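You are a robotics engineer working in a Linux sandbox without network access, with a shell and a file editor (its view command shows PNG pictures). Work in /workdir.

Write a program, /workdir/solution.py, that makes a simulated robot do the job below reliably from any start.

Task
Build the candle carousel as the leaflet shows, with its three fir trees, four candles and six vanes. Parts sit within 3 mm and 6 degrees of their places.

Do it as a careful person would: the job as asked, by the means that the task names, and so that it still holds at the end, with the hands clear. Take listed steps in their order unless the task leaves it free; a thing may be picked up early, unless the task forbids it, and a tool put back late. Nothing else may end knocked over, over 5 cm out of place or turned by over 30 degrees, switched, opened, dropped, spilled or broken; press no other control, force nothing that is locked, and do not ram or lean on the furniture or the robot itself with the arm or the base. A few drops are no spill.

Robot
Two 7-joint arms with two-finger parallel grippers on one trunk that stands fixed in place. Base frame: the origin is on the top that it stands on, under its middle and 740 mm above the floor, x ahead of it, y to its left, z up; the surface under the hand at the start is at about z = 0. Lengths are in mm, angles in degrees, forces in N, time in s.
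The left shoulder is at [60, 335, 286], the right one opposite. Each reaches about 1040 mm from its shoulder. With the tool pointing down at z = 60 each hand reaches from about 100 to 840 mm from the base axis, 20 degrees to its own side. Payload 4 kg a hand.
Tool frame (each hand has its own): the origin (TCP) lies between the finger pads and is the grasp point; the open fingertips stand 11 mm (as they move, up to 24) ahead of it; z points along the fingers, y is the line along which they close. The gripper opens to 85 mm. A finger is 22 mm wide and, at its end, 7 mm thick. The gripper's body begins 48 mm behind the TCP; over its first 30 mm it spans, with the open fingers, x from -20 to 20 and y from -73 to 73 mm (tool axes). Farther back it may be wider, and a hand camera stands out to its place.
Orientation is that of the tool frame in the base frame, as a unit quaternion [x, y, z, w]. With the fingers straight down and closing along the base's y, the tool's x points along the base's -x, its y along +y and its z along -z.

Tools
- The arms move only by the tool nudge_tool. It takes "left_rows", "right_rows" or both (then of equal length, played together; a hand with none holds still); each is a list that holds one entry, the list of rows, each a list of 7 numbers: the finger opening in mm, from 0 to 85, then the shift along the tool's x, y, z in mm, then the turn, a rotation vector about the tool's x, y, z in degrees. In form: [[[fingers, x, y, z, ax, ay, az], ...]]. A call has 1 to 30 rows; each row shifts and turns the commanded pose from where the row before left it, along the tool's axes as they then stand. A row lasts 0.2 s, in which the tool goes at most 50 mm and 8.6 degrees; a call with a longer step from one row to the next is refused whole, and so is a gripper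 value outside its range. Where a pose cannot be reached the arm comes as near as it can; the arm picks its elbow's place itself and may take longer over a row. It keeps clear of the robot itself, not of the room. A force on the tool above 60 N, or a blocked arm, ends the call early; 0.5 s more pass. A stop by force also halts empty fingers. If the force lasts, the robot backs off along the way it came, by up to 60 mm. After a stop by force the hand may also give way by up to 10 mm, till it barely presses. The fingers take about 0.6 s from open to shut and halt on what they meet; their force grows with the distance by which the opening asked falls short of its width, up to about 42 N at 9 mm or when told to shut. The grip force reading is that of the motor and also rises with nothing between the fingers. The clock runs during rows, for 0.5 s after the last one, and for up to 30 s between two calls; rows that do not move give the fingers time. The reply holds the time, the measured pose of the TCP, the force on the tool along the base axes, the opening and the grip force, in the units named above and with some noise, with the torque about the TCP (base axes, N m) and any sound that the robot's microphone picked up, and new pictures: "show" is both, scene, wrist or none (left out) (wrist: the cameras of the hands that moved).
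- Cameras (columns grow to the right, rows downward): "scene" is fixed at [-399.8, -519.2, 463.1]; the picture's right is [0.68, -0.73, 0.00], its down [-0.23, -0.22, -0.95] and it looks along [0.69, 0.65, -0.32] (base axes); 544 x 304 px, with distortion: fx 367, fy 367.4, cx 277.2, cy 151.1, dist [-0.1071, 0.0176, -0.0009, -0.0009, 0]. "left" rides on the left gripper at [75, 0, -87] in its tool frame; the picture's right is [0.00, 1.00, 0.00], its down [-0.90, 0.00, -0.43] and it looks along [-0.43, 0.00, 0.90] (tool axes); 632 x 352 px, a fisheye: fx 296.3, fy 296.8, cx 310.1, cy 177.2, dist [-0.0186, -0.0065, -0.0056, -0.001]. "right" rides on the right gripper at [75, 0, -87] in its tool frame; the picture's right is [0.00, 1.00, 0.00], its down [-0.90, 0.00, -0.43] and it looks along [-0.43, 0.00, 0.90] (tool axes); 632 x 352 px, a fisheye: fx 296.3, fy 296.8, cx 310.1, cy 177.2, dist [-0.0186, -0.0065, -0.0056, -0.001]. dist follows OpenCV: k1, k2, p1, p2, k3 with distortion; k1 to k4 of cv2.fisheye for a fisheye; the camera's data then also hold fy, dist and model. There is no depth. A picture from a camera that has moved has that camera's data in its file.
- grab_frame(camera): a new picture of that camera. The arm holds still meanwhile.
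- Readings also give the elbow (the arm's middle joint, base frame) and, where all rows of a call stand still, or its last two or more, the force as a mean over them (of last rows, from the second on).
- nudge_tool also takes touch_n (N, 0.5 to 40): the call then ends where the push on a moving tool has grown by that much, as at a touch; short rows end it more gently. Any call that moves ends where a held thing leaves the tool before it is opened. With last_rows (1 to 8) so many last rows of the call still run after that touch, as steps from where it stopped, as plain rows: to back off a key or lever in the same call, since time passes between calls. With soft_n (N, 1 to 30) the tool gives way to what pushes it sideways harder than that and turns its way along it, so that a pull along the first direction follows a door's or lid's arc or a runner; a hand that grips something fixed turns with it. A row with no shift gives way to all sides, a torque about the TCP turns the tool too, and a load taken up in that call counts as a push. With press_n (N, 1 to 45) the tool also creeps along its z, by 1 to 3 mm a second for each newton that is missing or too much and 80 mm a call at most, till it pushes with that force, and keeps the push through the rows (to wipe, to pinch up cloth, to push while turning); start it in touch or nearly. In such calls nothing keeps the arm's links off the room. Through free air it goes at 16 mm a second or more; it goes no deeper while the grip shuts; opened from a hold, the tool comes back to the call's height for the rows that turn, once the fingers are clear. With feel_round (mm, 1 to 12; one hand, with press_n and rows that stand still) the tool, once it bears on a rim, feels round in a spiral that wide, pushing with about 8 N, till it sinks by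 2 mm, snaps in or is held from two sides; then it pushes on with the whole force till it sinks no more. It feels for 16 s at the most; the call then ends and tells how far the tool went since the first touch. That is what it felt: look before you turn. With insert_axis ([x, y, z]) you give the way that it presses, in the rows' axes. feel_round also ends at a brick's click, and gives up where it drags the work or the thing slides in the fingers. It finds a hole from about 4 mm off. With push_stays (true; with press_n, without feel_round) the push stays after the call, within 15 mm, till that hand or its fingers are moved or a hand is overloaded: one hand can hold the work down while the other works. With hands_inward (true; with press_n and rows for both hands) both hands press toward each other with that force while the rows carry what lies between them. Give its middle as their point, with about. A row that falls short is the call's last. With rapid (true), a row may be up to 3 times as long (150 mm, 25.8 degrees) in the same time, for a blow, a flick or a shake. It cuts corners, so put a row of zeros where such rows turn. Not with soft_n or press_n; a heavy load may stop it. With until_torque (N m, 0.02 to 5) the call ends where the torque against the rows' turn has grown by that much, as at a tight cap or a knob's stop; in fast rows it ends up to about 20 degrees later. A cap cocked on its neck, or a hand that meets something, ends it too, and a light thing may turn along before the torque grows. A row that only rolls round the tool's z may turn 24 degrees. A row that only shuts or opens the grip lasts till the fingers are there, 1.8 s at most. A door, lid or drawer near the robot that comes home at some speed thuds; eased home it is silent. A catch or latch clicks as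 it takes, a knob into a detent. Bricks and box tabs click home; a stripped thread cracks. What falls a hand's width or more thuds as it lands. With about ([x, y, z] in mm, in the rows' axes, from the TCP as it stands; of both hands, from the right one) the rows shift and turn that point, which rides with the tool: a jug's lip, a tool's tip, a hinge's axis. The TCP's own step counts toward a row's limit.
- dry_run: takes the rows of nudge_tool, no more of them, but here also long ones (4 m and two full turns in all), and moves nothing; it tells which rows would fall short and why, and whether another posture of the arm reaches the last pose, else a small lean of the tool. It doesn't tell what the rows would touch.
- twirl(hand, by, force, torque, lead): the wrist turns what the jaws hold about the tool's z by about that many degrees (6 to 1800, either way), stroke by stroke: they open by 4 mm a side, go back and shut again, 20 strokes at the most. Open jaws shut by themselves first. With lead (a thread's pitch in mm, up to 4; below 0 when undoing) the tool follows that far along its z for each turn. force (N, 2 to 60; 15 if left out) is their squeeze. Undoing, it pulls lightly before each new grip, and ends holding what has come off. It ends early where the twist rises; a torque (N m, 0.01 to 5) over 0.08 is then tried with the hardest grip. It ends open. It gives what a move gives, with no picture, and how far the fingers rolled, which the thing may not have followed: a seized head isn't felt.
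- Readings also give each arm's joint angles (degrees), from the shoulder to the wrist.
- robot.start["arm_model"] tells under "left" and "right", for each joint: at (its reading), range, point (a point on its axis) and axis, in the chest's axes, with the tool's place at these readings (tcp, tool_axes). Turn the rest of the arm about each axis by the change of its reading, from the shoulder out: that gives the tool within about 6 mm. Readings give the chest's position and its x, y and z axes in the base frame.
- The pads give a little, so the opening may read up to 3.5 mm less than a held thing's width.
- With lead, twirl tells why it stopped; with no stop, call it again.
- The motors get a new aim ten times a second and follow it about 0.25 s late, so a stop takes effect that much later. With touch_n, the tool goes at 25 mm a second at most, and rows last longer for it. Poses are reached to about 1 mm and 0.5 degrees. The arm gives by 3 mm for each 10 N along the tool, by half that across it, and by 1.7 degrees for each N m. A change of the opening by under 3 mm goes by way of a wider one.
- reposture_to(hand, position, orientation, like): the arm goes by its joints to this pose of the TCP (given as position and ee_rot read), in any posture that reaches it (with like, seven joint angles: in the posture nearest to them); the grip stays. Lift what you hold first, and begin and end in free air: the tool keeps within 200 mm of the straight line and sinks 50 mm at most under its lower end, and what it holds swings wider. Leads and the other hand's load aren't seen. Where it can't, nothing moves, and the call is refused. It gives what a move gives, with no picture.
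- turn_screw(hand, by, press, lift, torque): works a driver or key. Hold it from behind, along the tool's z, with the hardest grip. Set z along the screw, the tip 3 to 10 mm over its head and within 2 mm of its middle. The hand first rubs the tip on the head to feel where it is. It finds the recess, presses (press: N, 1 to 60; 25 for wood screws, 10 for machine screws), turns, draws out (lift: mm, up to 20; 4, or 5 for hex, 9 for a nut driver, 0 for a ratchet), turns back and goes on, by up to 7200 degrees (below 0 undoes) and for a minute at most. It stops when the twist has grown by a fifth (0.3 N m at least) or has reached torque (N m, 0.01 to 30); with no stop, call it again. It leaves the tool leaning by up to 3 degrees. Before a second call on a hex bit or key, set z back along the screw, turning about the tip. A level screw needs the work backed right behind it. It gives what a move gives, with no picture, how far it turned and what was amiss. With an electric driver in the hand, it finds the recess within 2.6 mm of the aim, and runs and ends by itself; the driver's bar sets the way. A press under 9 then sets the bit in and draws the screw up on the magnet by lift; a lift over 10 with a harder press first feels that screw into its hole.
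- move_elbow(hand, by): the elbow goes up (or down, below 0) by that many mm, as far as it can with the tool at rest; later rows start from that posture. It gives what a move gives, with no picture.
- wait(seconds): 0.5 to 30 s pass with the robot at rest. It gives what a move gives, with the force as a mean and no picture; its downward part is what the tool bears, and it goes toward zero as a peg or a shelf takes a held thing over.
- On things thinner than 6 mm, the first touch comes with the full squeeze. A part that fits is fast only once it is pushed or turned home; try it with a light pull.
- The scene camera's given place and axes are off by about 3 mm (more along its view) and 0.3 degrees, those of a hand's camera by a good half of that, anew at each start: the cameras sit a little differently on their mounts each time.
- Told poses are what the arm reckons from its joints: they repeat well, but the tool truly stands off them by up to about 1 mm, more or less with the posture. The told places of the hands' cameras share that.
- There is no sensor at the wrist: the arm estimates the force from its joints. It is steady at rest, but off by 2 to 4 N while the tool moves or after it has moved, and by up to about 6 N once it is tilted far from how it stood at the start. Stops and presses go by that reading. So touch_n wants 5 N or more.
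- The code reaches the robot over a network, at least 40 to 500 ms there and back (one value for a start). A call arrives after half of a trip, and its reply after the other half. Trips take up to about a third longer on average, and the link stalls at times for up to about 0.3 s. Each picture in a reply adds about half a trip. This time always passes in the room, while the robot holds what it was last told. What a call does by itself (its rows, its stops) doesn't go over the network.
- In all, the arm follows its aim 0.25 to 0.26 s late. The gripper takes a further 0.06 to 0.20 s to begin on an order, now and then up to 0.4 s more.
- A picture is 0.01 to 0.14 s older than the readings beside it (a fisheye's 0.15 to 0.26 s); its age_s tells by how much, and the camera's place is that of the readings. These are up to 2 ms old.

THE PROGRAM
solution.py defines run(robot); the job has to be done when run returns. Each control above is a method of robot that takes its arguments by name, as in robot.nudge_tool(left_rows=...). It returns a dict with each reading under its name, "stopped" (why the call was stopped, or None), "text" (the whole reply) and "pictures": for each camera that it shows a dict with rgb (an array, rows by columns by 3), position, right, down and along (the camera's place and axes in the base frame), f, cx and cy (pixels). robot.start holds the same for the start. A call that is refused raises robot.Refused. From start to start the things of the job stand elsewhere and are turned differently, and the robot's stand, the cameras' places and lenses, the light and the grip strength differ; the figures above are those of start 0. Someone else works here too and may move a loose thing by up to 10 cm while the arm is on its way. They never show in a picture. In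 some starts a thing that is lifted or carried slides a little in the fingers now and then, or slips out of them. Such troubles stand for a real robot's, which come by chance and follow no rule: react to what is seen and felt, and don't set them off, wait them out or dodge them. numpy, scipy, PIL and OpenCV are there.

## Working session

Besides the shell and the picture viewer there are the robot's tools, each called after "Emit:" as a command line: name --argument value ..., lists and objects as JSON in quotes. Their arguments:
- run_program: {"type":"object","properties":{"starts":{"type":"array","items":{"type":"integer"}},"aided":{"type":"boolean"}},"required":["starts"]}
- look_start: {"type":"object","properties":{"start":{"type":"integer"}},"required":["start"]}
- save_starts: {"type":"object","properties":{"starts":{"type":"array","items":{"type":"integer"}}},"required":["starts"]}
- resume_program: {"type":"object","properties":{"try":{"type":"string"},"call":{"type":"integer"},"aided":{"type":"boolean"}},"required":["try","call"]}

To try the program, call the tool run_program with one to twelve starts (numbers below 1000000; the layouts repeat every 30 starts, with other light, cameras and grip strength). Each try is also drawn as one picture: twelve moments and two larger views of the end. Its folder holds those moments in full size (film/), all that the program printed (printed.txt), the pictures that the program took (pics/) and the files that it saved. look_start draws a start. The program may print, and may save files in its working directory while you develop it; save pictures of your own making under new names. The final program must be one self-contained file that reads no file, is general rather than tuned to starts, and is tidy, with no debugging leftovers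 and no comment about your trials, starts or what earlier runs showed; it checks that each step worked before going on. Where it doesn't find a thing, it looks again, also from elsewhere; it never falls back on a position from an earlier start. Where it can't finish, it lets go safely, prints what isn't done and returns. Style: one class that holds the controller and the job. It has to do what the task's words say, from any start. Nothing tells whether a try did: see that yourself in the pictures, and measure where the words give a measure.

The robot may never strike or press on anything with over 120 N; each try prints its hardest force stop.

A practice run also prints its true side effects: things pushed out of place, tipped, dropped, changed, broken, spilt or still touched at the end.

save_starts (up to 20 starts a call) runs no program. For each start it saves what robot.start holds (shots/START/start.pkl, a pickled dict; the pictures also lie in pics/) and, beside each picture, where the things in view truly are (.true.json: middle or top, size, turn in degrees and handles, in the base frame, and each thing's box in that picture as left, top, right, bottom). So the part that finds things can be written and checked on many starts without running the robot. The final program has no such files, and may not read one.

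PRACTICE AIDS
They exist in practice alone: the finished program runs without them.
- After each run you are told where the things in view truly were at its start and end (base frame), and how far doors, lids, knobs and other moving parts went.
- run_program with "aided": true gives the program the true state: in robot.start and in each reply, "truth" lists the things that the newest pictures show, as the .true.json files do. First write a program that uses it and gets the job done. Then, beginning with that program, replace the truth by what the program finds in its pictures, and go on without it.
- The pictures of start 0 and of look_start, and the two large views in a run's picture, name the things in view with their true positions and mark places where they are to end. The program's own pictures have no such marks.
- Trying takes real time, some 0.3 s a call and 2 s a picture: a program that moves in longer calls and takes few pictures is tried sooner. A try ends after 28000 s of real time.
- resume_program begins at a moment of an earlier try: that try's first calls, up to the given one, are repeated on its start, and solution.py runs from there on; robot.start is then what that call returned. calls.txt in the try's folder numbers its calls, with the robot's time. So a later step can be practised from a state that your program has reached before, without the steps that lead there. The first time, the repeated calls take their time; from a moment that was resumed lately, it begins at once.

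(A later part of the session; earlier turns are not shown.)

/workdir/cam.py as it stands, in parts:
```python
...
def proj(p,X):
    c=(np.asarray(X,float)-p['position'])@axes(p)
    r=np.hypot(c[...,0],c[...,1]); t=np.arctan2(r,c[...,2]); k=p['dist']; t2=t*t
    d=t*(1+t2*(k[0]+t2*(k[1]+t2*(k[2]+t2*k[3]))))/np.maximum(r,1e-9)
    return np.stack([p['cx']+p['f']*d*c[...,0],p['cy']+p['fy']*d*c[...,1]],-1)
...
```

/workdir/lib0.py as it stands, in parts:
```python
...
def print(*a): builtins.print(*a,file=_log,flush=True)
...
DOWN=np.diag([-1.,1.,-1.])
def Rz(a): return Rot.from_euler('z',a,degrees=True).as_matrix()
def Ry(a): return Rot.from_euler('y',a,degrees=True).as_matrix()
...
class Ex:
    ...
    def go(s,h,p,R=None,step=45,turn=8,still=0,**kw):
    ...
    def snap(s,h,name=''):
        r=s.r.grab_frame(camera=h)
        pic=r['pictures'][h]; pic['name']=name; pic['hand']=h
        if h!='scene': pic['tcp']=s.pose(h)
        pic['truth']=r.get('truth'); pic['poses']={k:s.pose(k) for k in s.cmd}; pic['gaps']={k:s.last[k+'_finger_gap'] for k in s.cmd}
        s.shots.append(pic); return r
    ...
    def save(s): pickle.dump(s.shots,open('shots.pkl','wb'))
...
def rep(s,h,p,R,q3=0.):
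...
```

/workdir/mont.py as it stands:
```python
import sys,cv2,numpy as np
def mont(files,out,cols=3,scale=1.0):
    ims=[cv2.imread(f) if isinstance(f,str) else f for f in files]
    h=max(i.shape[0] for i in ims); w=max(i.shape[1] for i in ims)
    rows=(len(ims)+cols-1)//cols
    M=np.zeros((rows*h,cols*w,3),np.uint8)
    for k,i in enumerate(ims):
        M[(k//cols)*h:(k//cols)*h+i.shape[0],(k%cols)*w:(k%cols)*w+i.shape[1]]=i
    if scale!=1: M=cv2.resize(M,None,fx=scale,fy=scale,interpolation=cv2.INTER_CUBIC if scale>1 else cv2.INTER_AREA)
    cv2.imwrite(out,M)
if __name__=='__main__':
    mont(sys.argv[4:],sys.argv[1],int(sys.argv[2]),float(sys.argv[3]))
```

View /workdir/v/a.png

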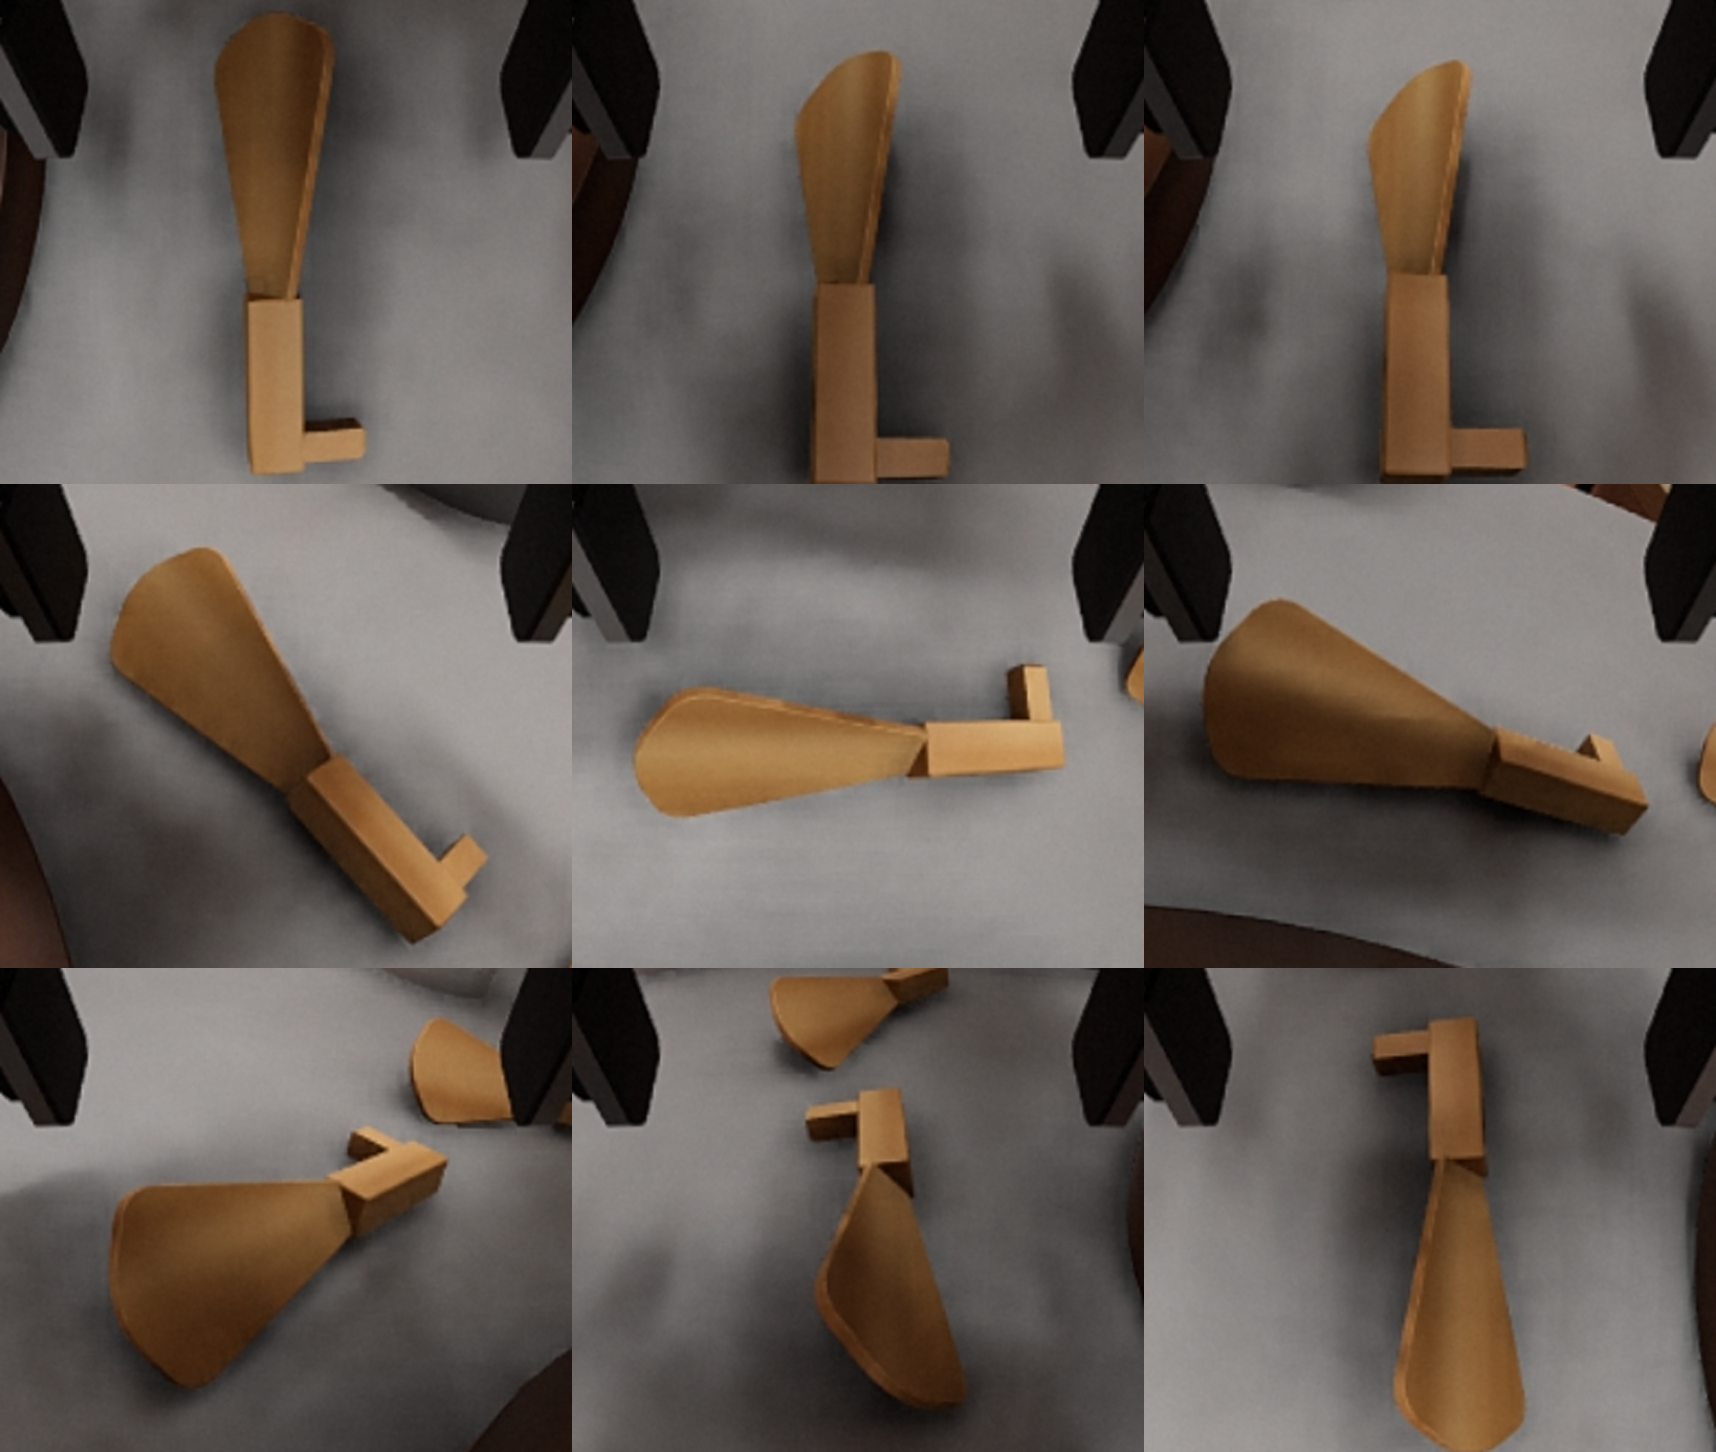

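View /workdir/v/b.png

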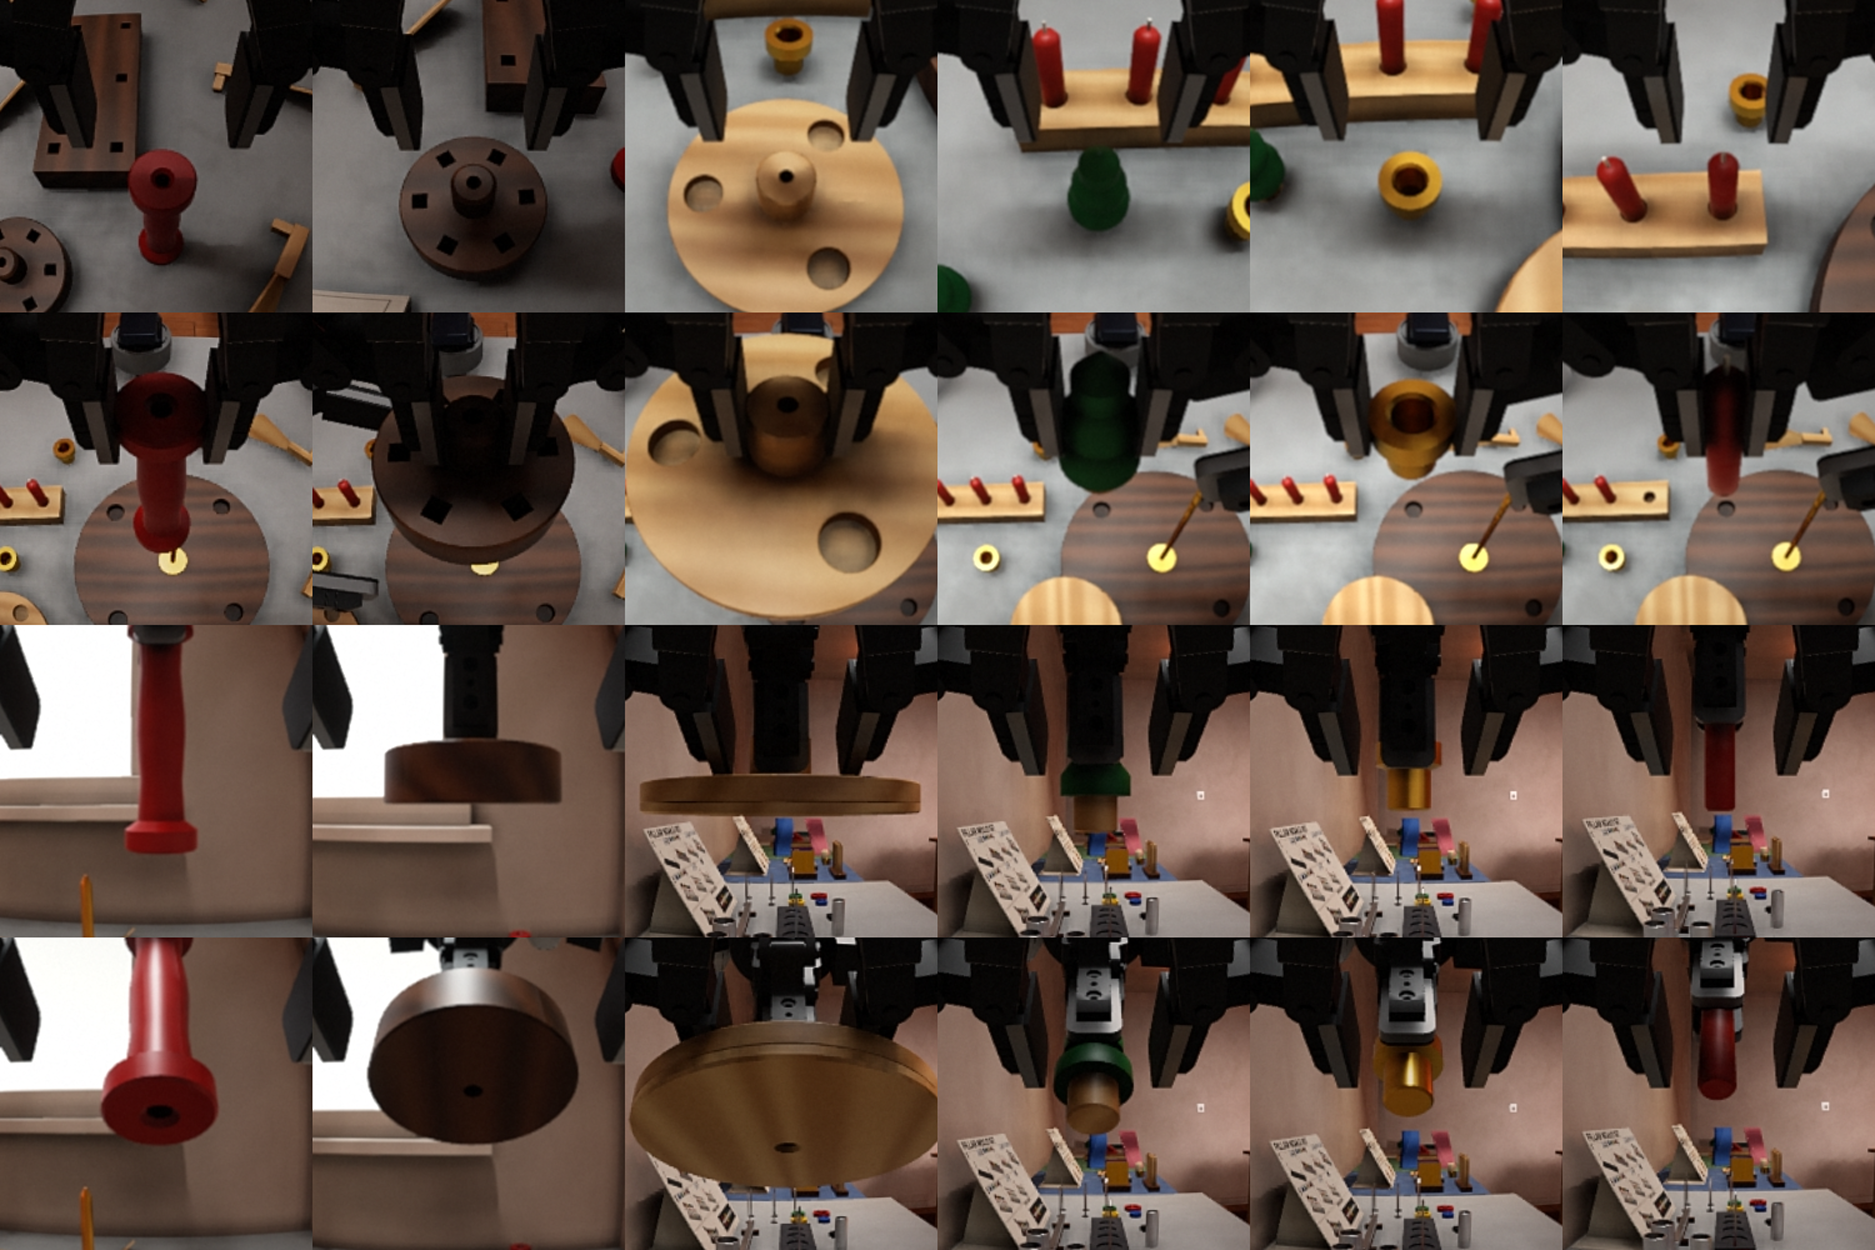

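```bash
cd /workdir; cat > body.py <<'E'
def run(robot):
    e=Ex(robot)
    print('T0',time.time())
    tr=robot.start['truth']; tr=tr['things'] if isinstance(tr,dict) else tr
    by=[t for t in tr if 'base' in t['name']][0]['centre'][1]
    for h in('left','right'):
        p,R=e.cmd[h]; e.go(h,[p[0],p[1],400],R)
        sg=1 if h=='left' else -1
        a=-e.last[h+'_joint angles'][6]*sg; n=int(abs(a)/23.5)+1
        t=e.last['clock']
        e.last=robot.nudge_tool(**{h+'_rows':[[[85,0,0,0,0,0,a/n]]*n]}); e.cmd[h]=(e.cmd[h][0],R@Rz(a))
        print('roll',a,e.last['clock']-t,e.last[h+'_joint angles'])
    R=Rz(180)@Ry(22)@DOWN
    ys=[by+d for d in(-440,-220,0,200,380)]
    e.rep('left',[380,max(min(by+380,330),by+200),420],R)
    for y in [y for y in ys if y<-20][::-1]+([-330] if ys[0]>-330 else []):
        if e.rep('right',[370,y,420],R): e.snap('right','survey')
    for y in [y for y in ys if y>=-20][::-1]:
        if e.rep('left',[370,y,420],R): e.snap('left','survey')
    e.save()
    print('T1',time.time())
E
cat lib0.py body.py > solution.py
```

```text
(no output)
```

Emit:
run_program --starts '[24,26,8,10,12,18,5,0,9,16,21,29]' --aided true

```text
start 24: the program ran to its end; ended at 33 s after 15 calls; force stops 0; side effects: none; picture: runs/007_start24/film.png
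truly, at the start (base frame, mm): carousel base middle [390.0, -66.0, 112.0], turned -83.0 degrees; carousel turntable middle [460.0, -278.0, 17.0], turned -89.0 degrees; wooden fir tree middle [303.0, -492.0, 35.0], turned 53.0 degrees; wooden fir tree middle [561.0, -423.0, 35.0], turned -134.0 degrees; brass candle socket middle [306.0, 105.0, 15.0], turned -67.0 degrees; small red candle middle [257.0, -267.0, 47.0], turned -90.0 degrees; brass candle socket middle [358.0, -344.0, 15.0], turned -32.0 degrees; small red candle middle [257.0, -317.0, 47.0], turned -90.0 degrees; brass candle socket middle [479.0, -395.0, 15.0], turned -172.0 degrees; small red candle middle [257.0, -367.0, 47.0], turned -90.0 degrees; brass candle socket middle [220.0, -166.0, 15.0], turned 56.0 degrees; small red candle middle [258.0, -417.0, 47.0], turned -90.0 degrees; turned column middle [102.0, 215.0, 55.0], turned -57.0 degrees; fan hub middle [185.0, 93.0, 21.0], turned -173.0 degrees; fan vane middle [200.0, 258.0, 11.0], turned 132.0 degrees; fan vane middle [145.0, -62.0, 11.0], turned 115.0 degrees
truly, at the end (base frame, mm): carousel base middle [390.0, -66.0, 112.0], turned -83.0 degrees; carousel turntable middle [460.0, -278.0, 17.0], turned -89.0 degrees; wooden fir tree middle [303.0, -492.0, 35.0], turned 53.0 degrees; wooden fir tree middle [561.0, -423.0, 35.0], turned -134.0 degrees; brass candle socket middle [306.0, 105.0, 15.0], turned -67.0 degrees; small red candle middle [257.0, -267.0, 47.0], turned -90.0 degrees; brass candle socket middle [358.0, -344.0, 15.0], turned -32.0 degrees; small red candle middle [257.0, -317.0, 47.0], turned -90.0 degrees; brass candle socket middle [479.0, -395.0, 15.0], turned -172.0 degrees; small red candle middle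 [257.0, -367.0, 47.0], turned -90.0 degrees; brass candle socket middle [220.0, -166.0, 15.0], turned 56.0 degrees; small red candle middle [258.0, -417.0, 47.0], turned -90.0 degrees; turned column middle [102.0, 215.0, 55.0], turned -57.0 degrees; fan hub middle [185.0, 93.0, 21.0], turned -173.0 degrees; fan vane middle [200.0, 258.0, 11.0], turned 132.0 degrees; fan vane middle [145.0, -62.0, 11.0], turned 115.0 degrees

start 26: the program ran to its end; ended at 33 s after 16 calls; force stops 0; side effects: none; picture: runs/007_start26/film.png
truly, at the start (base frame, mm): carousel base middle [361.0, 547.0, 112.0], turned -88.0 degrees; carousel turntable middle [448.0, 339.0, 17.0], turned 100.0 degrees; wooden fir tree middle [190.0, 288.0, 35.0], turned -10.0 degrees; wooden fir tree middle [492.0, 208.0, 35.0], turned 97.0 degrees; wooden fir tree middle [499.0, 115.0, 35.0], turned 25.0 degrees; brass candle socket middle [144.0, 478.0, 15.0], turned 3.0 degrees; small red candle middle [310.0, 379.0, 47.0], turned -84.0 degrees; brass candle socket middle [174.0, 412.0, 15.0], turned -60.0 degrees; small red candle middle [316.0, 329.0, 47.0], turned -84.0 degrees; brass candle socket middle [584.0, 240.0, 15.0], turned -107.0 degrees; small red candle middle [321.0, 279.0, 47.0], turned -84.0 degrees; brass candle socket middle [394.0, 147.0, 15.0], turned -51.0 degrees; small red candle middle [327.0, 229.0, 47.0], turned -84.0 degrees; turned column middle [500.0, 858.0, 55.0], turned 133.0 degrees; fan hub middle [634.0, 869.0, 21.0], turned 44.0 degrees; fan vane middle [146.0, 979.0, 11.0], turned 170.0 degrees
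truly, at the end (base frame, mm): carousel base middle [361.0, 547.0, 112.0], turned -88.0 degrees; carousel turntable middle [448.0, 339.0, 17.0], turned 100.0 degrees; wooden fir tree middle [190.0, 288.0, 35.0], turned -10.0 degrees; wooden fir tree middle [492.0, 208.0, 35.0], turned 97.0 degrees; wooden fir tree middle [499.0, 115.0, 35.0], turned 25.0 degrees; brass candle socket middle [144.0, 478.0, 15.0], turned 3.0 degrees; small red candle middle [310.0, 379.0, 47.0], turned -84.0 degrees; brass candle socket middle [174.0, 412.0, 15.0], turned -60.0 degrees; small red candle middle [316.0, 329.0, 47.0], turned -84.0 degrees; brass candle socket middle [584.0, 240.0, 15.0], turned -107.0 degrees; small red candle middle [321.0, 279.0, 47.0], turned -84.0 degrees; brass candle socket middle [394.0, 147.0, 15.0], turned -51.0 degrees; small red candle middle [327.0, 229.0, 47.0], turned -84.0 degrees; turned column middle [500.0, 858.0, 55.0], turned 133.0 degrees; fan hub middle [634.0, 869.0, 21.0], turned 44.0 degrees; fan vane middle [146.0, 979.0, 11.0], turned 170.0 degrees

start 8: the program ran to its end; ended at 31 s after 15 calls; force stops 0; side effects: none; picture: runs/007_start8/film.png
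truly, at the start (base frame, mm): carousel base middle [376.0, -47.0, 112.0], turned -97.0 degrees; carousel turntable middle [427.0, -307.0, 17.0], turned 86.0 degrees; wooden fir tree middle [362.0, -488.0, 35.0], turned 41.0 degrees; wooden fir tree middle [617.0, -385.0, 35.0], turned 49.0 degrees; wooden fir tree middle [629.0, -452.0, 35.0], turned -171.0 degrees; brass candle socket middle [178.0, -175.0, 15.0], turned -73.0 degrees; small red candle middle [267.0, -270.0, 47.0], turned -85.0 degrees; brass candle socket middle [584.0, -323.0, 15.0], turned 126.0 degrees; small red candle middle [271.0, -320.0, 47.0], turned -85.0 degrees; brass candle socket middle [223.0, -487.0, 15.0], turned 118.0 degrees; small red candle middle [275.0, -370.0, 47.0], turned -85.0 degrees; brass candle socket middle [445.0, -424.0, 15.0], turned 72.0 degrees; small red candle middle [279.0, -419.0, 47.0], turned -85.0 degrees; turned column middle [659.0, 280.0, 55.0], turned 47.0 degrees; fan hub middle [494.0, 190.0, 21.0], turned -97.0 degrees; fan vane middle [172.0, 280.0, 11.0], turned -135.0 degrees
truly, at the end (base frame, mm): carousel base middle [376.0, -47.0, 112.0], turned -97.0 degrees; carousel turntable middle [427.0, -307.0, 17.0], turned 86.0 degrees; wooden fir tree middle [362.0, -488.0, 35.0], turned 41.0 degrees; wooden fir tree middle [617.0, -385.0, 35.0], turned 49.0 degrees; wooden fir tree middle [629.0, -452.0, 35.0], turned -171.0 degrees; brass candle socket middle [178.0, -175.0, 15.0], turned -73.0 degrees; small red candle middle [267.0, -270.0, 47.0], turned -85.0 degrees; brass candle socket middle [584.0, -323.0, 15.0], turned 126.0 degrees; small red candle middle [271.0, -320.0, 47.0], turned -85.0 degrees; brass candle socket middle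 [223.0, -487.0, 15.0], turned 118.0 degrees; small red candle middle [275.0, -370.0, 47.0], turned -85.0 degrees; brass candle socket middle [445.0, -424.0, 15.0], turned 72.0 degrees; small red candle middle [279.0, -419.0, 47.0], turned -85.0 degrees; turned column middle [659.0, 280.0, 55.0], turned 47.0 degrees; fan hub middle [494.0, 190.0, 21.0], turned -97.0 degrees; fan vane middle [172.0, 280.0, 11.0], turned -135.0 degrees

start 10: the program ran to its end; ended at 31 s after 15 calls; force stops 0; side effects: none; picture: runs/007_start10/film.png
truly, at the start (base frame, mm): carousel base middle [391.0, -46.0, 112.0], turned -84.0 degrees; carousel turntable middle [454.0, -333.0, 17.0], turned -100.0 degrees; wooden fir tree middle [596.0, -368.0, 35.0], turned 99.0 degrees; wooden fir tree middle [328.0, -470.0, 35.0], turned -153.0 degrees; wooden fir tree middle [595.0, -306.0, 35.0], turned 37.0 degrees; brass candle socket middle [224.0, -216.0, 15.0], turned 62.0 degrees; small red candle middle [319.0, -217.0, 47.0], turned -95.0 degrees; brass candle socket middle [681.0, -328.0, 15.0], turned 33.0 degrees; small red candle middle [315.0, -267.0, 47.0], turned -95.0 degrees; brass candle socket middle [641.0, -496.0, 15.0], turned 139.0 degrees; small red candle middle [311.0, -317.0, 47.0], turned -95.0 degrees; brass candle socket middle [421.0, -473.0, 15.0], turned 67.0 degrees; small red candle middle [307.0, -366.0, 47.0], turned -95.0 degrees; turned column middle [513.0, 292.0, 55.0], turned 80.0 degrees; fan hub middle [494.0, 177.0, 21.0], turned -85.0 degrees; fan vane middle [460.0, 302.0, 11.0], turned 74.0 degrees
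truly, at the end (base frame, mm): carousel base middle [391.0, -46.0, 112.0], turned -84.0 degrees; carousel turntable middle [454.0, -333.0, 17.0], turned -100.0 degrees; wooden fir tree middle [596.0, -368.0, 35.0], turned 99.0 degrees; wooden fir tree middle [328.0, -470.0, 35.0], turned -153.0 degrees; wooden fir tree middle [595.0, -306.0, 35.0], turned 37.0 degrees; brass candle socket middle [224.0, -216.0, 15.0], turned 62.0 degrees; small red candle middle [319.0, -217.0, 47.0], turned -95.0 degrees; brass candle socket middle [681.0, -328.0, 15.0], turned 33.0 degrees; small red candle middle [315.0, -267.0, 47.0], turned -95.0 degrees; brass candle socket middle [641.0, -496.0, 15.0], turned 139.0 degrees; small red candle middle [311.0, -317.0, 47.0], turned -95.0 degrees; brass candle socket middle [421.0, -473.0, 15.0], turned 67.0 degrees; small red candle middle [307.0, -366.0, 47.0], turned -95.0 degrees; turned column middle [513.0, 292.0, 55.0], turned 80.0 degrees; fan hub middle [494.0, 177.0, 21.0], turned -85.0 degrees; fan vane middle [460.0, 302.0, 11.0], turned 74.0 degrees

start 12: the program ran to its end; ended at 29 s after 15 calls; force stops 0; side effects: none; picture: runs/007_start12/film.png
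truly, at the start (base frame, mm): carousel base middle [398.0, -50.0, 112.0], turned -97.0 degrees; carousel turntable middle [469.0, -280.0, 17.0], turned -90.0 degrees; wooden fir tree middle [606.0, -309.0, 35.0], turned -17.0 degrees; wooden fir tree middle [243.0, -350.0, 35.0], turned -166.0 degrees; wooden fir tree middle [589.0, -424.0, 35.0], turned -127.0 degrees; brass candle socket middle [129.0, -168.0, 15.0], turned 76.0 degrees; small red candle middle [355.0, -226.0, 47.0], turned -95.0 degrees; brass candle socket middle [430.0, -511.0, 15.0], turned 139.0 degrees; small red candle middle [351.0, -276.0, 47.0], turned -95.0 degrees; brass candle socket middle [476.0, -443.0, 15.0], turned 7.0 degrees; small red candle middle [346.0, -326.0, 47.0], turned -95.0 degrees; brass candle socket middle [489.0, -391.0, 15.0], turned -61.0 degrees; small red candle middle [341.0, -376.0, 47.0], turned -95.0 degrees; turned column middle [705.0, 247.0, 55.0], turned -130.0 degrees; fan hub middle [495.0, 161.0, 21.0], turned -91.0 degrees; fan vane middle [151.0, 242.0, 11.0], turned -13.0 degrees
truly, at the end (base frame, mm): carousel base middle [398.0, -50.0, 112.0], turned -97.0 degrees; carousel turntable middle [469.0, -280.0, 17.0], turned -90.0 degrees; wooden fir tree middle [606.0, -309.0, 35.0], turned -17.0 degrees; wooden fir tree middle [243.0, -350.0, 35.0], turned -166.0 degrees; wooden fir tree middle [589.0, -424.0, 35.0], turned -127.0 degrees; small red candle middle [355.0, -226.0, 47.0], turned -95.0 degrees; brass candle socket middle [430.0, -511.0, 15.0], turned 139.0 degrees; small red candle middle [351.0, -276.0, 47.0], turned -95.0 degrees; brass candle socket middle [476.0, -443.0, 15.0], turned 7.0 degrees; small red candle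 middle [346.0, -326.0, 47.0], turned -95.0 degrees; brass candle socket middle [489.0, -391.0, 15.0], turned -61.0 degrees; small red candle middle [341.0, -376.0, 47.0], turned -95.0 degrees; turned column middle [705.0, 247.0, 55.0], turned -130.0 degrees; fan hub middle [495.0, 161.0, 21.0], turned -91.0 degrees; fan vane middle [151.0, 242.0, 11.0], turned -13.0 degrees; fan vane middle [526.0, 339.0, 11.0], turned 50.0 degrees

start 18: the program ran to its end; ended at 30 s after 17 calls; force stops 0; side effects: none; picture: runs/007_start18/film.png
truly, at the start (base frame, mm): carousel base middle [386.0, 436.0, 112.0], turned -88.0 degrees; carousel turntable middle [465.0, 129.0, 17.0], turned 2.0 degrees; wooden fir tree middle [140.0, 49.0, 35.0], turned 163.0 degrees; wooden fir tree middle [578.0, 127.0, 35.0], turned 63.0 degrees; wooden fir tree middle [81.0, 192.0, 35.0], turned 120.0 degrees; brass candle socket middle [292.0, 47.0, 15.0], turned -23.0 degrees; small red candle middle [251.0, 266.0, 47.0], turned -91.0 degrees; brass candle socket middle [478.0, 241.0, 15.0], turned 83.0 degrees; small red candle middle [249.0, 216.0, 47.0], turned -91.0 degrees; brass candle socket middle [124.0, 266.0, 15.0], turned 180.0 degrees; small red candle middle [248.0, 166.0, 47.0], turned -91.0 degrees; brass candle socket middle [534.0, 5.0, 15.0], turned -162.0 degrees; small red candle middle [247.0, 116.0, 47.0], turned -91.0 degrees; turned column middle [496.0, 816.0, 55.0], turned 158.0 degrees; fan hub middle [495.0, 655.0, 21.0], turned -91.0 degrees; fan vane middle [82.0, 623.0, 11.0], turned -124.0 degrees
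truly, at the end (base frame, mm): carousel base middle [386.0, 436.0, 112.0], turned -88.0 degrees; carousel turntable middle [465.0, 129.0, 17.0], turned 2.0 degrees; wooden fir tree middle [140.0, 49.0, 35.0], turned 163.0 degrees; wooden fir tree middle [578.0, 127.0, 35.0], turned 63.0 degrees; wooden fir tree middle [81.0, 192.0, 35.0], turned 120.0 degrees; brass candle socket middle [292.0, 47.0, 15.0], turned -23.0 degrees; small red candle middle [251.0, 266.0, 47.0], turned -91.0 degrees; brass candle socket middle [478.0, 241.0, 15.0], turned 83.0 degrees; small red candle middle [249.0, 216.0, 47.0], turned -91.0 degrees; brass candle socket middle [124.0, 266.0, 15.0], turned 180.0 degrees; small red candle middle [248.0, 166.0, 47.0], turned -91.0 degrees; brass candle socket middle [534.0, 5.0, 15.0], turned -162.0 degrees; small red candle middle [247.0, 116.0, 47.0], turned -91.0 degrees; turned column middle [496.0, 816.0, 55.0], turned 158.0 degrees; fan hub middle [495.0, 655.0, 21.0], turned -91.0 degrees; fan vane middle [82.0, 623.0, 11.0], turned -124.0 degrees

start 5: the program ran to its end; ended at 35 s after 17 calls; force stops 0; side effects: none; picture: runs/007_start5/film.png
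truly, at the start (base frame, mm): carousel base middle [394.0, 353.0, 112.0], turned -96.0 degrees; carousel turntable middle [631.0, 17.0, 17.0], turned -154.0 degrees; wooden fir tree middle [347.0, 135.0, 35.0], turned -42.0 degrees; wooden fir tree middle [448.0, 2.0, 35.0], turned -97.0 degrees; wooden fir tree middle [119.0, 43.0, 35.0], turned 88.0 degrees; brass candle socket middle [288.0, -32.0, 15.0], turned 63.0 degrees; small red candle middle [212.0, 256.0, 47.0], turned -116.0 degrees; brass candle socket middle [325.0, 69.0, 15.0], turned -153.0 degrees; small red candle middle [190.0, 211.0, 47.0], turned -116.0 degrees; brass candle socket middle [276.0, 185.0, 15.0], turned -7.0 degrees; small red candle middle [168.0, 166.0, 47.0], turned -116.0 degrees; brass candle socket middle [478.0, -90.0, 15.0], turned 72.0 degrees; small red candle middle [147.0, 121.0, 47.0], turned -116.0 degrees; turned column middle [158.0, 746.0, 55.0], turned 73.0 degrees; fan hub middle [504.0, 560.0, 21.0], turned -90.0 degrees; fan vane middle [189.0, 404.0, 11.0], turned 49.0 degrees
truly, at the end (base frame, mm): carousel base middle [394.0, 353.0, 112.0], turned -96.0 degrees; carousel turntable middle [631.0, 17.0, 17.0], turned -154.0 degrees; wooden fir tree middle [347.0, 135.0, 35.0], turned -42.0 degrees; wooden fir tree middle [448.0, 2.0, 35.0], turned -97.0 degrees; wooden fir tree middle [119.0, 43.0, 35.0], turned 88.0 degrees; brass candle socket middle [288.0, -32.0, 15.0], turned 63.0 degrees; small red candle middle [212.0, 256.0, 47.0], turned -116.0 degrees; brass candle socket middle [325.0, 69.0, 15.0], turned -153.0 degrees; small red candle middle [190.0, 211.0, 47.0], turned -116.0 degrees; brass candle socket middle [276.0, 185.0, 15.0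], turned -7.0 degrees; small red candle middle [168.0, 166.0, 47.0], turned -116.0 degrees; brass candle socket middle [478.0, -90.0, 15.0], turned 72.0 degrees; small red candle middle [147.0, 121.0, 47.0], turned -116.0 degrees; turned column middle [158.0, 746.0, 55.0], turned 73.0 degrees; fan hub middle [504.0, 560.0, 21.0], turned -90.0 degrees; fan vane middle [189.0, 404.0, 11.0], turned 49.0 degrees

start 0: the program ran to its end; ended at 30 s after 17 calls; force stops 0; side effects: none; picture: runs/007_start0/film.png
truly, at the start (base frame, mm): carousel base middle [380.0, 181.0, 112.0], turned -90.0 degrees; carousel turntable middle [457.0, -91.0, 17.0], turned -87.0 degrees; wooden fir tree middle [569.0, -281.0, 35.0], turned -174.0 degrees; wooden fir tree middle [414.0, -299.0, 35.0], turned 0.0 degrees; wooden fir tree middle [343.0, -102.0, 35.0], turned -3.0 degrees; brass candle socket middle [282.0, -174.0, 15.0], turned 47.0 degrees; small red candle middle [130.0, 27.0, 47.0], turned -56.0 degrees; brass candle socket middle [370.0, -194.0, 15.0], turned -7.0 degrees; small red candle middle [158.0, -14.0, 47.0], turned -56.0 degrees; brass candle socket middle [296.0, 5.0, 15.0], turned 145.0 degrees; small red candle middle [186.0, -55.0, 47.0], turned -56.0 degrees; brass candle socket middle [620.0, -164.0, 15.0], turned -147.0 degrees; small red candle middle [214.0, -97.0, 47.0], turned -56.0 degrees; turned column middle [465.0, 515.0, 55.0], turned 34.0 degrees; fan hub middle [493.0, 371.0, 21.0], turned -98.0 degrees; fan vane middle [196.0, 352.0, 11.0], turned -94.0 degrees
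truly, at the end (base frame, mm): carousel base middle [380.0, 181.0, 112.0], turned -90.0 degrees; carousel turntable middle [457.0, -91.0, 17.0], turned -87.0 degrees; wooden fir tree middle [569.0, -281.0, 35.0], turned -174.0 degrees; wooden fir tree middle [414.0, -299.0, 35.0], turned 0.0 degrees; wooden fir tree middle [343.0, -102.0, 35.0], turned -3.0 degrees; brass candle socket middle [282.0, -174.0, 15.0], turned 47.0 degrees; small red candle middle [130.0, 27.0, 47.0], turned -56.0 degrees; brass candle socket middle [370.0, -194.0, 15.0], turned -7.0 degrees; small red candle middle [158.0, -14.0, 47.0], turned -56.0 degrees; brass candle socket middle [296.0, 5.0, 15.0], turned 145.0 degrees; small red candle middle [186.0, -55.0, 47.0], turned -56.0 degrees; brass candle socket middle [620.0, -164.0, 15.0], turned -147.0 degrees; small red candle middle [214.0, -97.0, 47.0], turned -56.0 degrees; turned column middle [465.0, 515.0, 55.0], turned 34.0 degrees; fan hub middle [493.0, 371.0, 21.0], turned -98.0 degrees; fan vane middle [196.0, 352.0, 11.0], turned -94.0 degrees

start 9: the program ran to its end; ended at 31 s after 15 calls; force stops 0; side effects: none; picture: runs/007_start9/film.png
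truly, at the start (base frame, mm): carousel base middle [279.0, 105.0, 112.0], turned 88.0 degrees; carousel turntable middle [469.0, -130.0, 17.0], turned -90.0 degrees; wooden fir tree middle [457.0, 81.0, 35.0], turned 176.0 degrees; wooden fir tree middle [356.0, -372.0, 35.0], turned 4.0 degrees; wooden fir tree middle [237.0, -95.0, 35.0], turned -2.0 degrees; brass candle socket middle [441.0, 211.0, 15.0], turned 90.0 degrees; small red candle middle [311.0, -57.0, 47.0], turned -97.0 degrees; brass candle socket middle [368.0, -112.0, 15.0], turned 85.0 degrees; small red candle middle [305.0, -107.0, 47.0], turned -97.0 degrees; brass candle socket middle [410.0, -306.0, 15.0], turned -35.0 degrees; small red candle middle [299.0, -157.0, 47.0], turned -97.0 degrees; brass candle socket middle [606.0, -192.0, 15.0], turned -90.0 degrees; small red candle middle [294.0, -207.0, 47.0], turned -97.0 degrees; turned column middle [596.0, 447.0, 55.0], turned 28.0 degrees; fan hub middle [474.0, 379.0, 21.0], turned -9.0 degrees; fan vane middle [230.0, 450.0, 11.0], turned 180.0 degrees
truly, at the end (base frame, mm): carousel base middle [279.0, 105.0, 112.0], turned 88.0 degrees; carousel turntable middle [469.0, -130.0, 17.0], turned -90.0 degrees; wooden fir tree middle [457.0, 81.0, 35.0], turned 176.0 degrees; wooden fir tree middle [356.0, -372.0, 35.0], turned 4.0 degrees; brass candle socket middle [441.0, 211.0, 15.0], turned 90.0 degrees; small red candle middle [311.0, -57.0, 47.0], turned -97.0 degrees; brass candle socket middle [368.0, -112.0, 15.0], turned 85.0 degrees; small red candle middle [305.0, -107.0, 47.0], turned -97.0 degrees; brass candle socket middle [410.0, -306.0, 15.0], turned -35.0 degrees; small red candle middle [299.0, -157.0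, 47.0], turned -97.0 degrees; brass candle socket middle [606.0, -192.0, 15.0], turned -90.0 degrees; small red candle middle [294.0, -207.0, 47.0], turned -97.0 degrees; turned column middle [596.0, 447.0, 55.0], turned 28.0 degrees; fan hub middle [474.0, 379.0, 21.0], turned -9.0 degrees; fan vane middle [230.0, 450.0, 11.0], turned 180.0 degrees; fan vane middle [427.0, 278.0, 11.0], turned -28.0 degrees

start 16: the program ran to its end; ended at 29 s after 17 calls; force stops 0; side effects: none; picture: runs/007_start16/film.png
truly, at the start (base frame, mm): carousel base middle [250.0, 251.0, 112.0], turned 86.0 degrees; carousel turntable middle [434.0, 31.0, 17.0], turned -112.0 degrees; wooden fir tree middle [501.0, -212.0, 35.0], turned -116.0 degrees; wooden fir tree middle [586.0, -34.0, 35.0], turned -17.0 degrees; wooden fir tree middle [614.0, -120.0, 35.0], turned -48.0 degrees; brass candle socket middle [423.0, 214.0, 15.0], turned 179.0 degrees; small red candle middle [292.0, 30.0, 47.0], turned -82.0 degrees; brass candle socket middle [90.0, 164.0, 15.0], turned -110.0 degrees; small red candle middle [298.0, -20.0, 47.0], turned -82.0 degrees; brass candle socket middle [126.0, -49.0, 15.0], turned -107.0 degrees; small red candle middle [305.0, -69.0, 47.0], turned -82.0 degrees; brass candle socket middle [417.0, -82.0, 15.0], turned -82.0 degrees; small red candle middle [312.0, -119.0, 47.0], turned -82.0 degrees; turned column middle [480.0, 608.0, 55.0], turned -103.0 degrees; fan hub middle [558.0, 600.0, 21.0], turned -5.0 degrees; fan vane middle [596.0, 508.0, 11.0], turned -20.0 degrees
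truly, at the end (base frame, mm): carousel base middle [250.0, 251.0, 112.0], turned 86.0 degrees; carousel turntable middle [434.0, 31.0, 17.0], turned -112.0 degrees; wooden fir tree middle [501.0, -212.0, 35.0], turned -116.0 degrees; wooden fir tree middle [586.0, -34.0, 35.0], turned -17.0 degrees; wooden fir tree middle [614.0, -120.0, 35.0], turned -48.0 degrees; brass candle socket middle [423.0, 214.0, 15.0], turned 179.0 degrees; small red candle middle [292.0, 30.0, 47.0], turned -82.0 degrees; brass candle socket middle [90.0, 164.0, 15.0], turned -110.0 degrees; small red candle middle [298.0, -20.0, 47.0], turned -82.0 degrees; brass candle socket middle [126.0, -49.0, 15.0], turned -107.0 degrees; small red candle middle [305.0, -69.0, 47.0], turned -82.0 degrees; brass candle socket middle [417.0, -82.0, 15.0], turned -82.0 degrees; small red candle middle [312.0, -119.0, 47.0], turned -82.0 degrees; turned column middle [480.0, 608.0, 55.0], turned -103.0 degrees; fan hub middle [558.0, 600.0, 21.0], turned -5.0 degrees; fan vane middle [596.0, 508.0, 11.0], turned -20.0 degrees

start 21: the program ran to its end; ended at 30 s after 15 calls; force stops 0; side effects: none; picture: runs/007_start21/film.png
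truly, at the start (base frame, mm): carousel base middle [348.0, 81.0, 112.0], turned -81.0 degrees; carousel turntable middle [397.0, -150.0, 17.0], turned -91.0 degrees; wooden fir tree middle [540.0, -193.0, 35.0], turned -103.0 degrees; wooden fir tree middle [276.0, -111.0, 35.0], turned -52.0 degrees; wooden fir tree middle [435.0, -316.0, 35.0], turned 12.0 degrees; brass candle socket middle [287.0, -261.0, 15.0], turned 66.0 degrees; small red candle middle [181.0, -94.0, 47.0], turned -78.0 degrees; brass candle socket middle [102.0, 38.0, 15.0], turned 67.0 degrees; small red candle middle [191.0, -143.0, 47.0], turned -78.0 degrees; brass candle socket middle [314.0, -352.0, 15.0], turned -174.0 degrees; small red candle middle [201.0, -192.0, 47.0], turned -78.0 degrees; brass candle socket middle [497.0, -301.0, 15.0], turned -63.0 degrees; small red candle middle [211.0, -241.0, 47.0], turned -78.0 degrees; turned column middle [148.0, 312.0, 55.0], turned 7.0 degrees; fan hub middle [441.0, 281.0, 21.0], turned -99.0 degrees; fan vane middle [137.0, 443.0, 11.0], turned 16.0 degrees
truly, at the end (base frame, mm): carousel base middle [348.0, 81.0, 112.0], turned -81.0 degrees; carousel turntable middle [397.0, -150.0, 17.0], turned -91.0 degrees; wooden fir tree middle [540.0, -193.0, 35.0], turned -103.0 degrees; wooden fir tree middle [276.0, -111.0, 35.0], turned -52.0 degrees; wooden fir tree middle [435.0, -316.0, 35.0], turned 12.0 degrees; brass candle socket middle [287.0, -261.0, 15.0], turned 66.0 degrees; small red candle middle [181.0, -94.0, 47.0], turned -78.0 degrees; brass candle socket middle [102.0, 38.0, 15.0], turned 67.0 degrees; brass candle socket middle [314.0, -352.0, 15.0], turned -174.0 degrees; small red candle middle [201.0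, -192.0, 47.0], turned -78.0 degrees; brass candle socket middle [497.0, -301.0, 15.0], turned -63.0 degrees; small red candle middle [211.0, -241.0, 47.0], turned -78.0 degrees; turned column middle [148.0, 312.0, 55.0], turned 7.0 degrees; fan hub middle [441.0, 281.0, 21.0], turned -99.0 degrees; fan vane middle [137.0, 443.0, 11.0], turned 16.0 degrees; fan vane middle [234.0, 603.0, 11.0], turned 106.0 degrees

start 29: the program ran to its end; ended at 31 s after 15 calls; force stops 0; side effects: none; picture: runs/007_start29/film.png
truly, at the start (base frame, mm): carousel base middle [327.0, 88.0, 112.0], turned -92.0 degrees; carousel turntable middle [388.0, -131.0, 17.0], turned -103.0 degrees; wooden fir tree middle [611.0, -187.0, 35.0], turned 71.0 degrees; wooden fir tree middle [391.0, -295.0, 35.0], turned 73.0 degrees; wooden fir tree middle [399.0, -365.0, 35.0], turned -72.0 degrees; brass candle socket middle [268.0, -185.0, 15.0], turned -156.0 degrees; small red candle middle [166.0, -27.0, 47.0], turned -103.0 degrees; brass candle socket middle [283.0, -295.0, 15.0], turned 148.0 degrees; small red candle middle [155.0, -76.0, 47.0], turned -103.0 degrees; brass candle socket middle [481.0, -275.0, 15.0], turned -140.0 degrees; small red candle middle [144.0, -124.0, 47.0], turned -103.0 degrees; brass candle socket middle [33.0, -242.0, 15.0], turned 59.0 degrees; small red candle middle [133.0, -173.0, 47.0], turned -103.0 degrees; turned column middle [442.0, 422.0, 55.0], turned -42.0 degrees; fan hub middle [454.0, 310.0, 21.0], turned -90.0 degrees; fan vane middle [147.0, 481.0, 11.0], turned -138.0 degrees
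truly, at the end (base frame, mm): carousel base middle [327.0, 88.0, 112.0], turned -92.0 degrees; carousel turntable middle [388.0, -131.0, 17.0], turned -103.0 degrees; wooden fir tree middle [611.0, -187.0, 35.0], turned 71.0 degrees; wooden fir tree middle [391.0, -295.0, 35.0], turned 73.0 degrees; wooden fir tree middle [399.0, -365.0, 35.0], turned -72.0 degrees; brass candle socket middle [268.0, -185.0, 15.0], turned -156.0 degrees; small red candle middle [166.0, -27.0, 47.0], turned -103.0 degrees; brass candle socket middle [283.0, -295.0, 15.0], turned 148.0 degrees; small red candle middle [155.0, -76.0, 47.0], turned -103.0 degrees; brass candle socket middle [481.0, -275.0, 15.0], turned -140.0 degrees; brass candle socket middle [33.0, -242.0, 15.0], turned 59.0 degrees; small red candle middle [133.0, -173.0, 47.0], turned -103.0 degrees; turned column middle [442.0, 422.0, 55.0], turned -42.0 degrees; fan hub middle [454.0, 310.0, 21.0], turned -90.0 degrees; fan vane middle [147.0, 481.0, 11.0], turned -138.0 degrees; fan vane middle [247.0, 316.0, 29.0], turned -84.0 degrees
```

```bash
cd /workdir; for d in runs/007*; do echo $d $(grep -E "^T" $d/log.txt | cut -c10-13); grep -E "stopped|REF" $d/log.txt | cut -c1-250; done; grep roll runs/007_start0/log.txt
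```

```text
runs/007_start0 5251 5278
runs/007_start10 5254 5278
runs/007_start12 5279 5301
runs/007_start16 5217 5247
runs/007_start18 5272 5296
runs/007_start21 5273 5296
runs/007_start24 5216 5248
runs/007_start26 5219 5252
REFUSED left [370. 927. 420.] [-72.  56.   0.   0. -23. 115.  61.] it found no way there; nothing moved
runs/007_start29 5278 5301
runs/007_start5 5219 5256
runs/007_start8 5253 5279
runs/007_start9 5247 5273
roll 140.0 2.8 [-40.5, 28.5, -30.2, 55.2, 14.3, 99.4, -24.2]
roll 132.7 2.8 [68.6, 21.8, 37.0, 65.6, -13.1, 96.5, 11.8]
```

```bash
cd /workdir; python3 - <<'E'
from cam import *
from mont import mont
ims=[]
by={24:-66,26:547,8:-47,10:-46,12:-50,18:436,5:353,0:181,9:105,16:251,21:81,29:88}
for s in by:
    S=pickle.load(open(f'runs/007_start{s}/shots.pkl','rb'))
    y0=-(by[s]//100*100+700)
    xs=np.arange(y0,y0+1400,1/.45);ys=np.arange(-850,100,1/.45)
    X=np.stack(np.broadcast_arrays(-ys[:,None],-xs[None,:],0*ys[:,None]),-1)
    best=np.full(X.shape[:2],1e9);out=np.zeros(X.shape,np.uint8)
    for p in S:
        uv=proj(p,X).astype(np.float32); im=cv2.remap(p['rgb'],uv[...,0],uv[...,1],1)
        u,v=uv[...,0],uv[...,1]
        c=np.abs(X[...,1]-p['position'][1])+1000*((v<0)|(v>340)|(abs(u-310)>280)|((v>212)&(abs(u-310)>90)&(abs(u-310)<140+(v-212))))
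        m=c<best;best[m]=c[m];out[m]=im[m]
    out=(255*(out[...,::-1]/255.)**.8).astype(np.uint8).copy()
    for y in range(y0,y0+1400,100): u=int((y-y0)*.45);cv2.line(out,(u,0),(u,8),(0,255,255));cv2.putText(out,str(-y),(u+1,18),0,.35,(0,255,255))
    for x in range(-800,100,100): u=int((x+850)*.45);cv2.line(out,(0,u),(8,u),(0,255,255));cv2.putText(out,str(-x),(9,u+3),0,.35,(0,255,255))
    cv2.putText(out,'S%d'%s,(560,410),0,.6,(0,255,0),2)
    ims.append(out)
mont(ims,'v/a.png',3)
E
```

```text
(no output)
```

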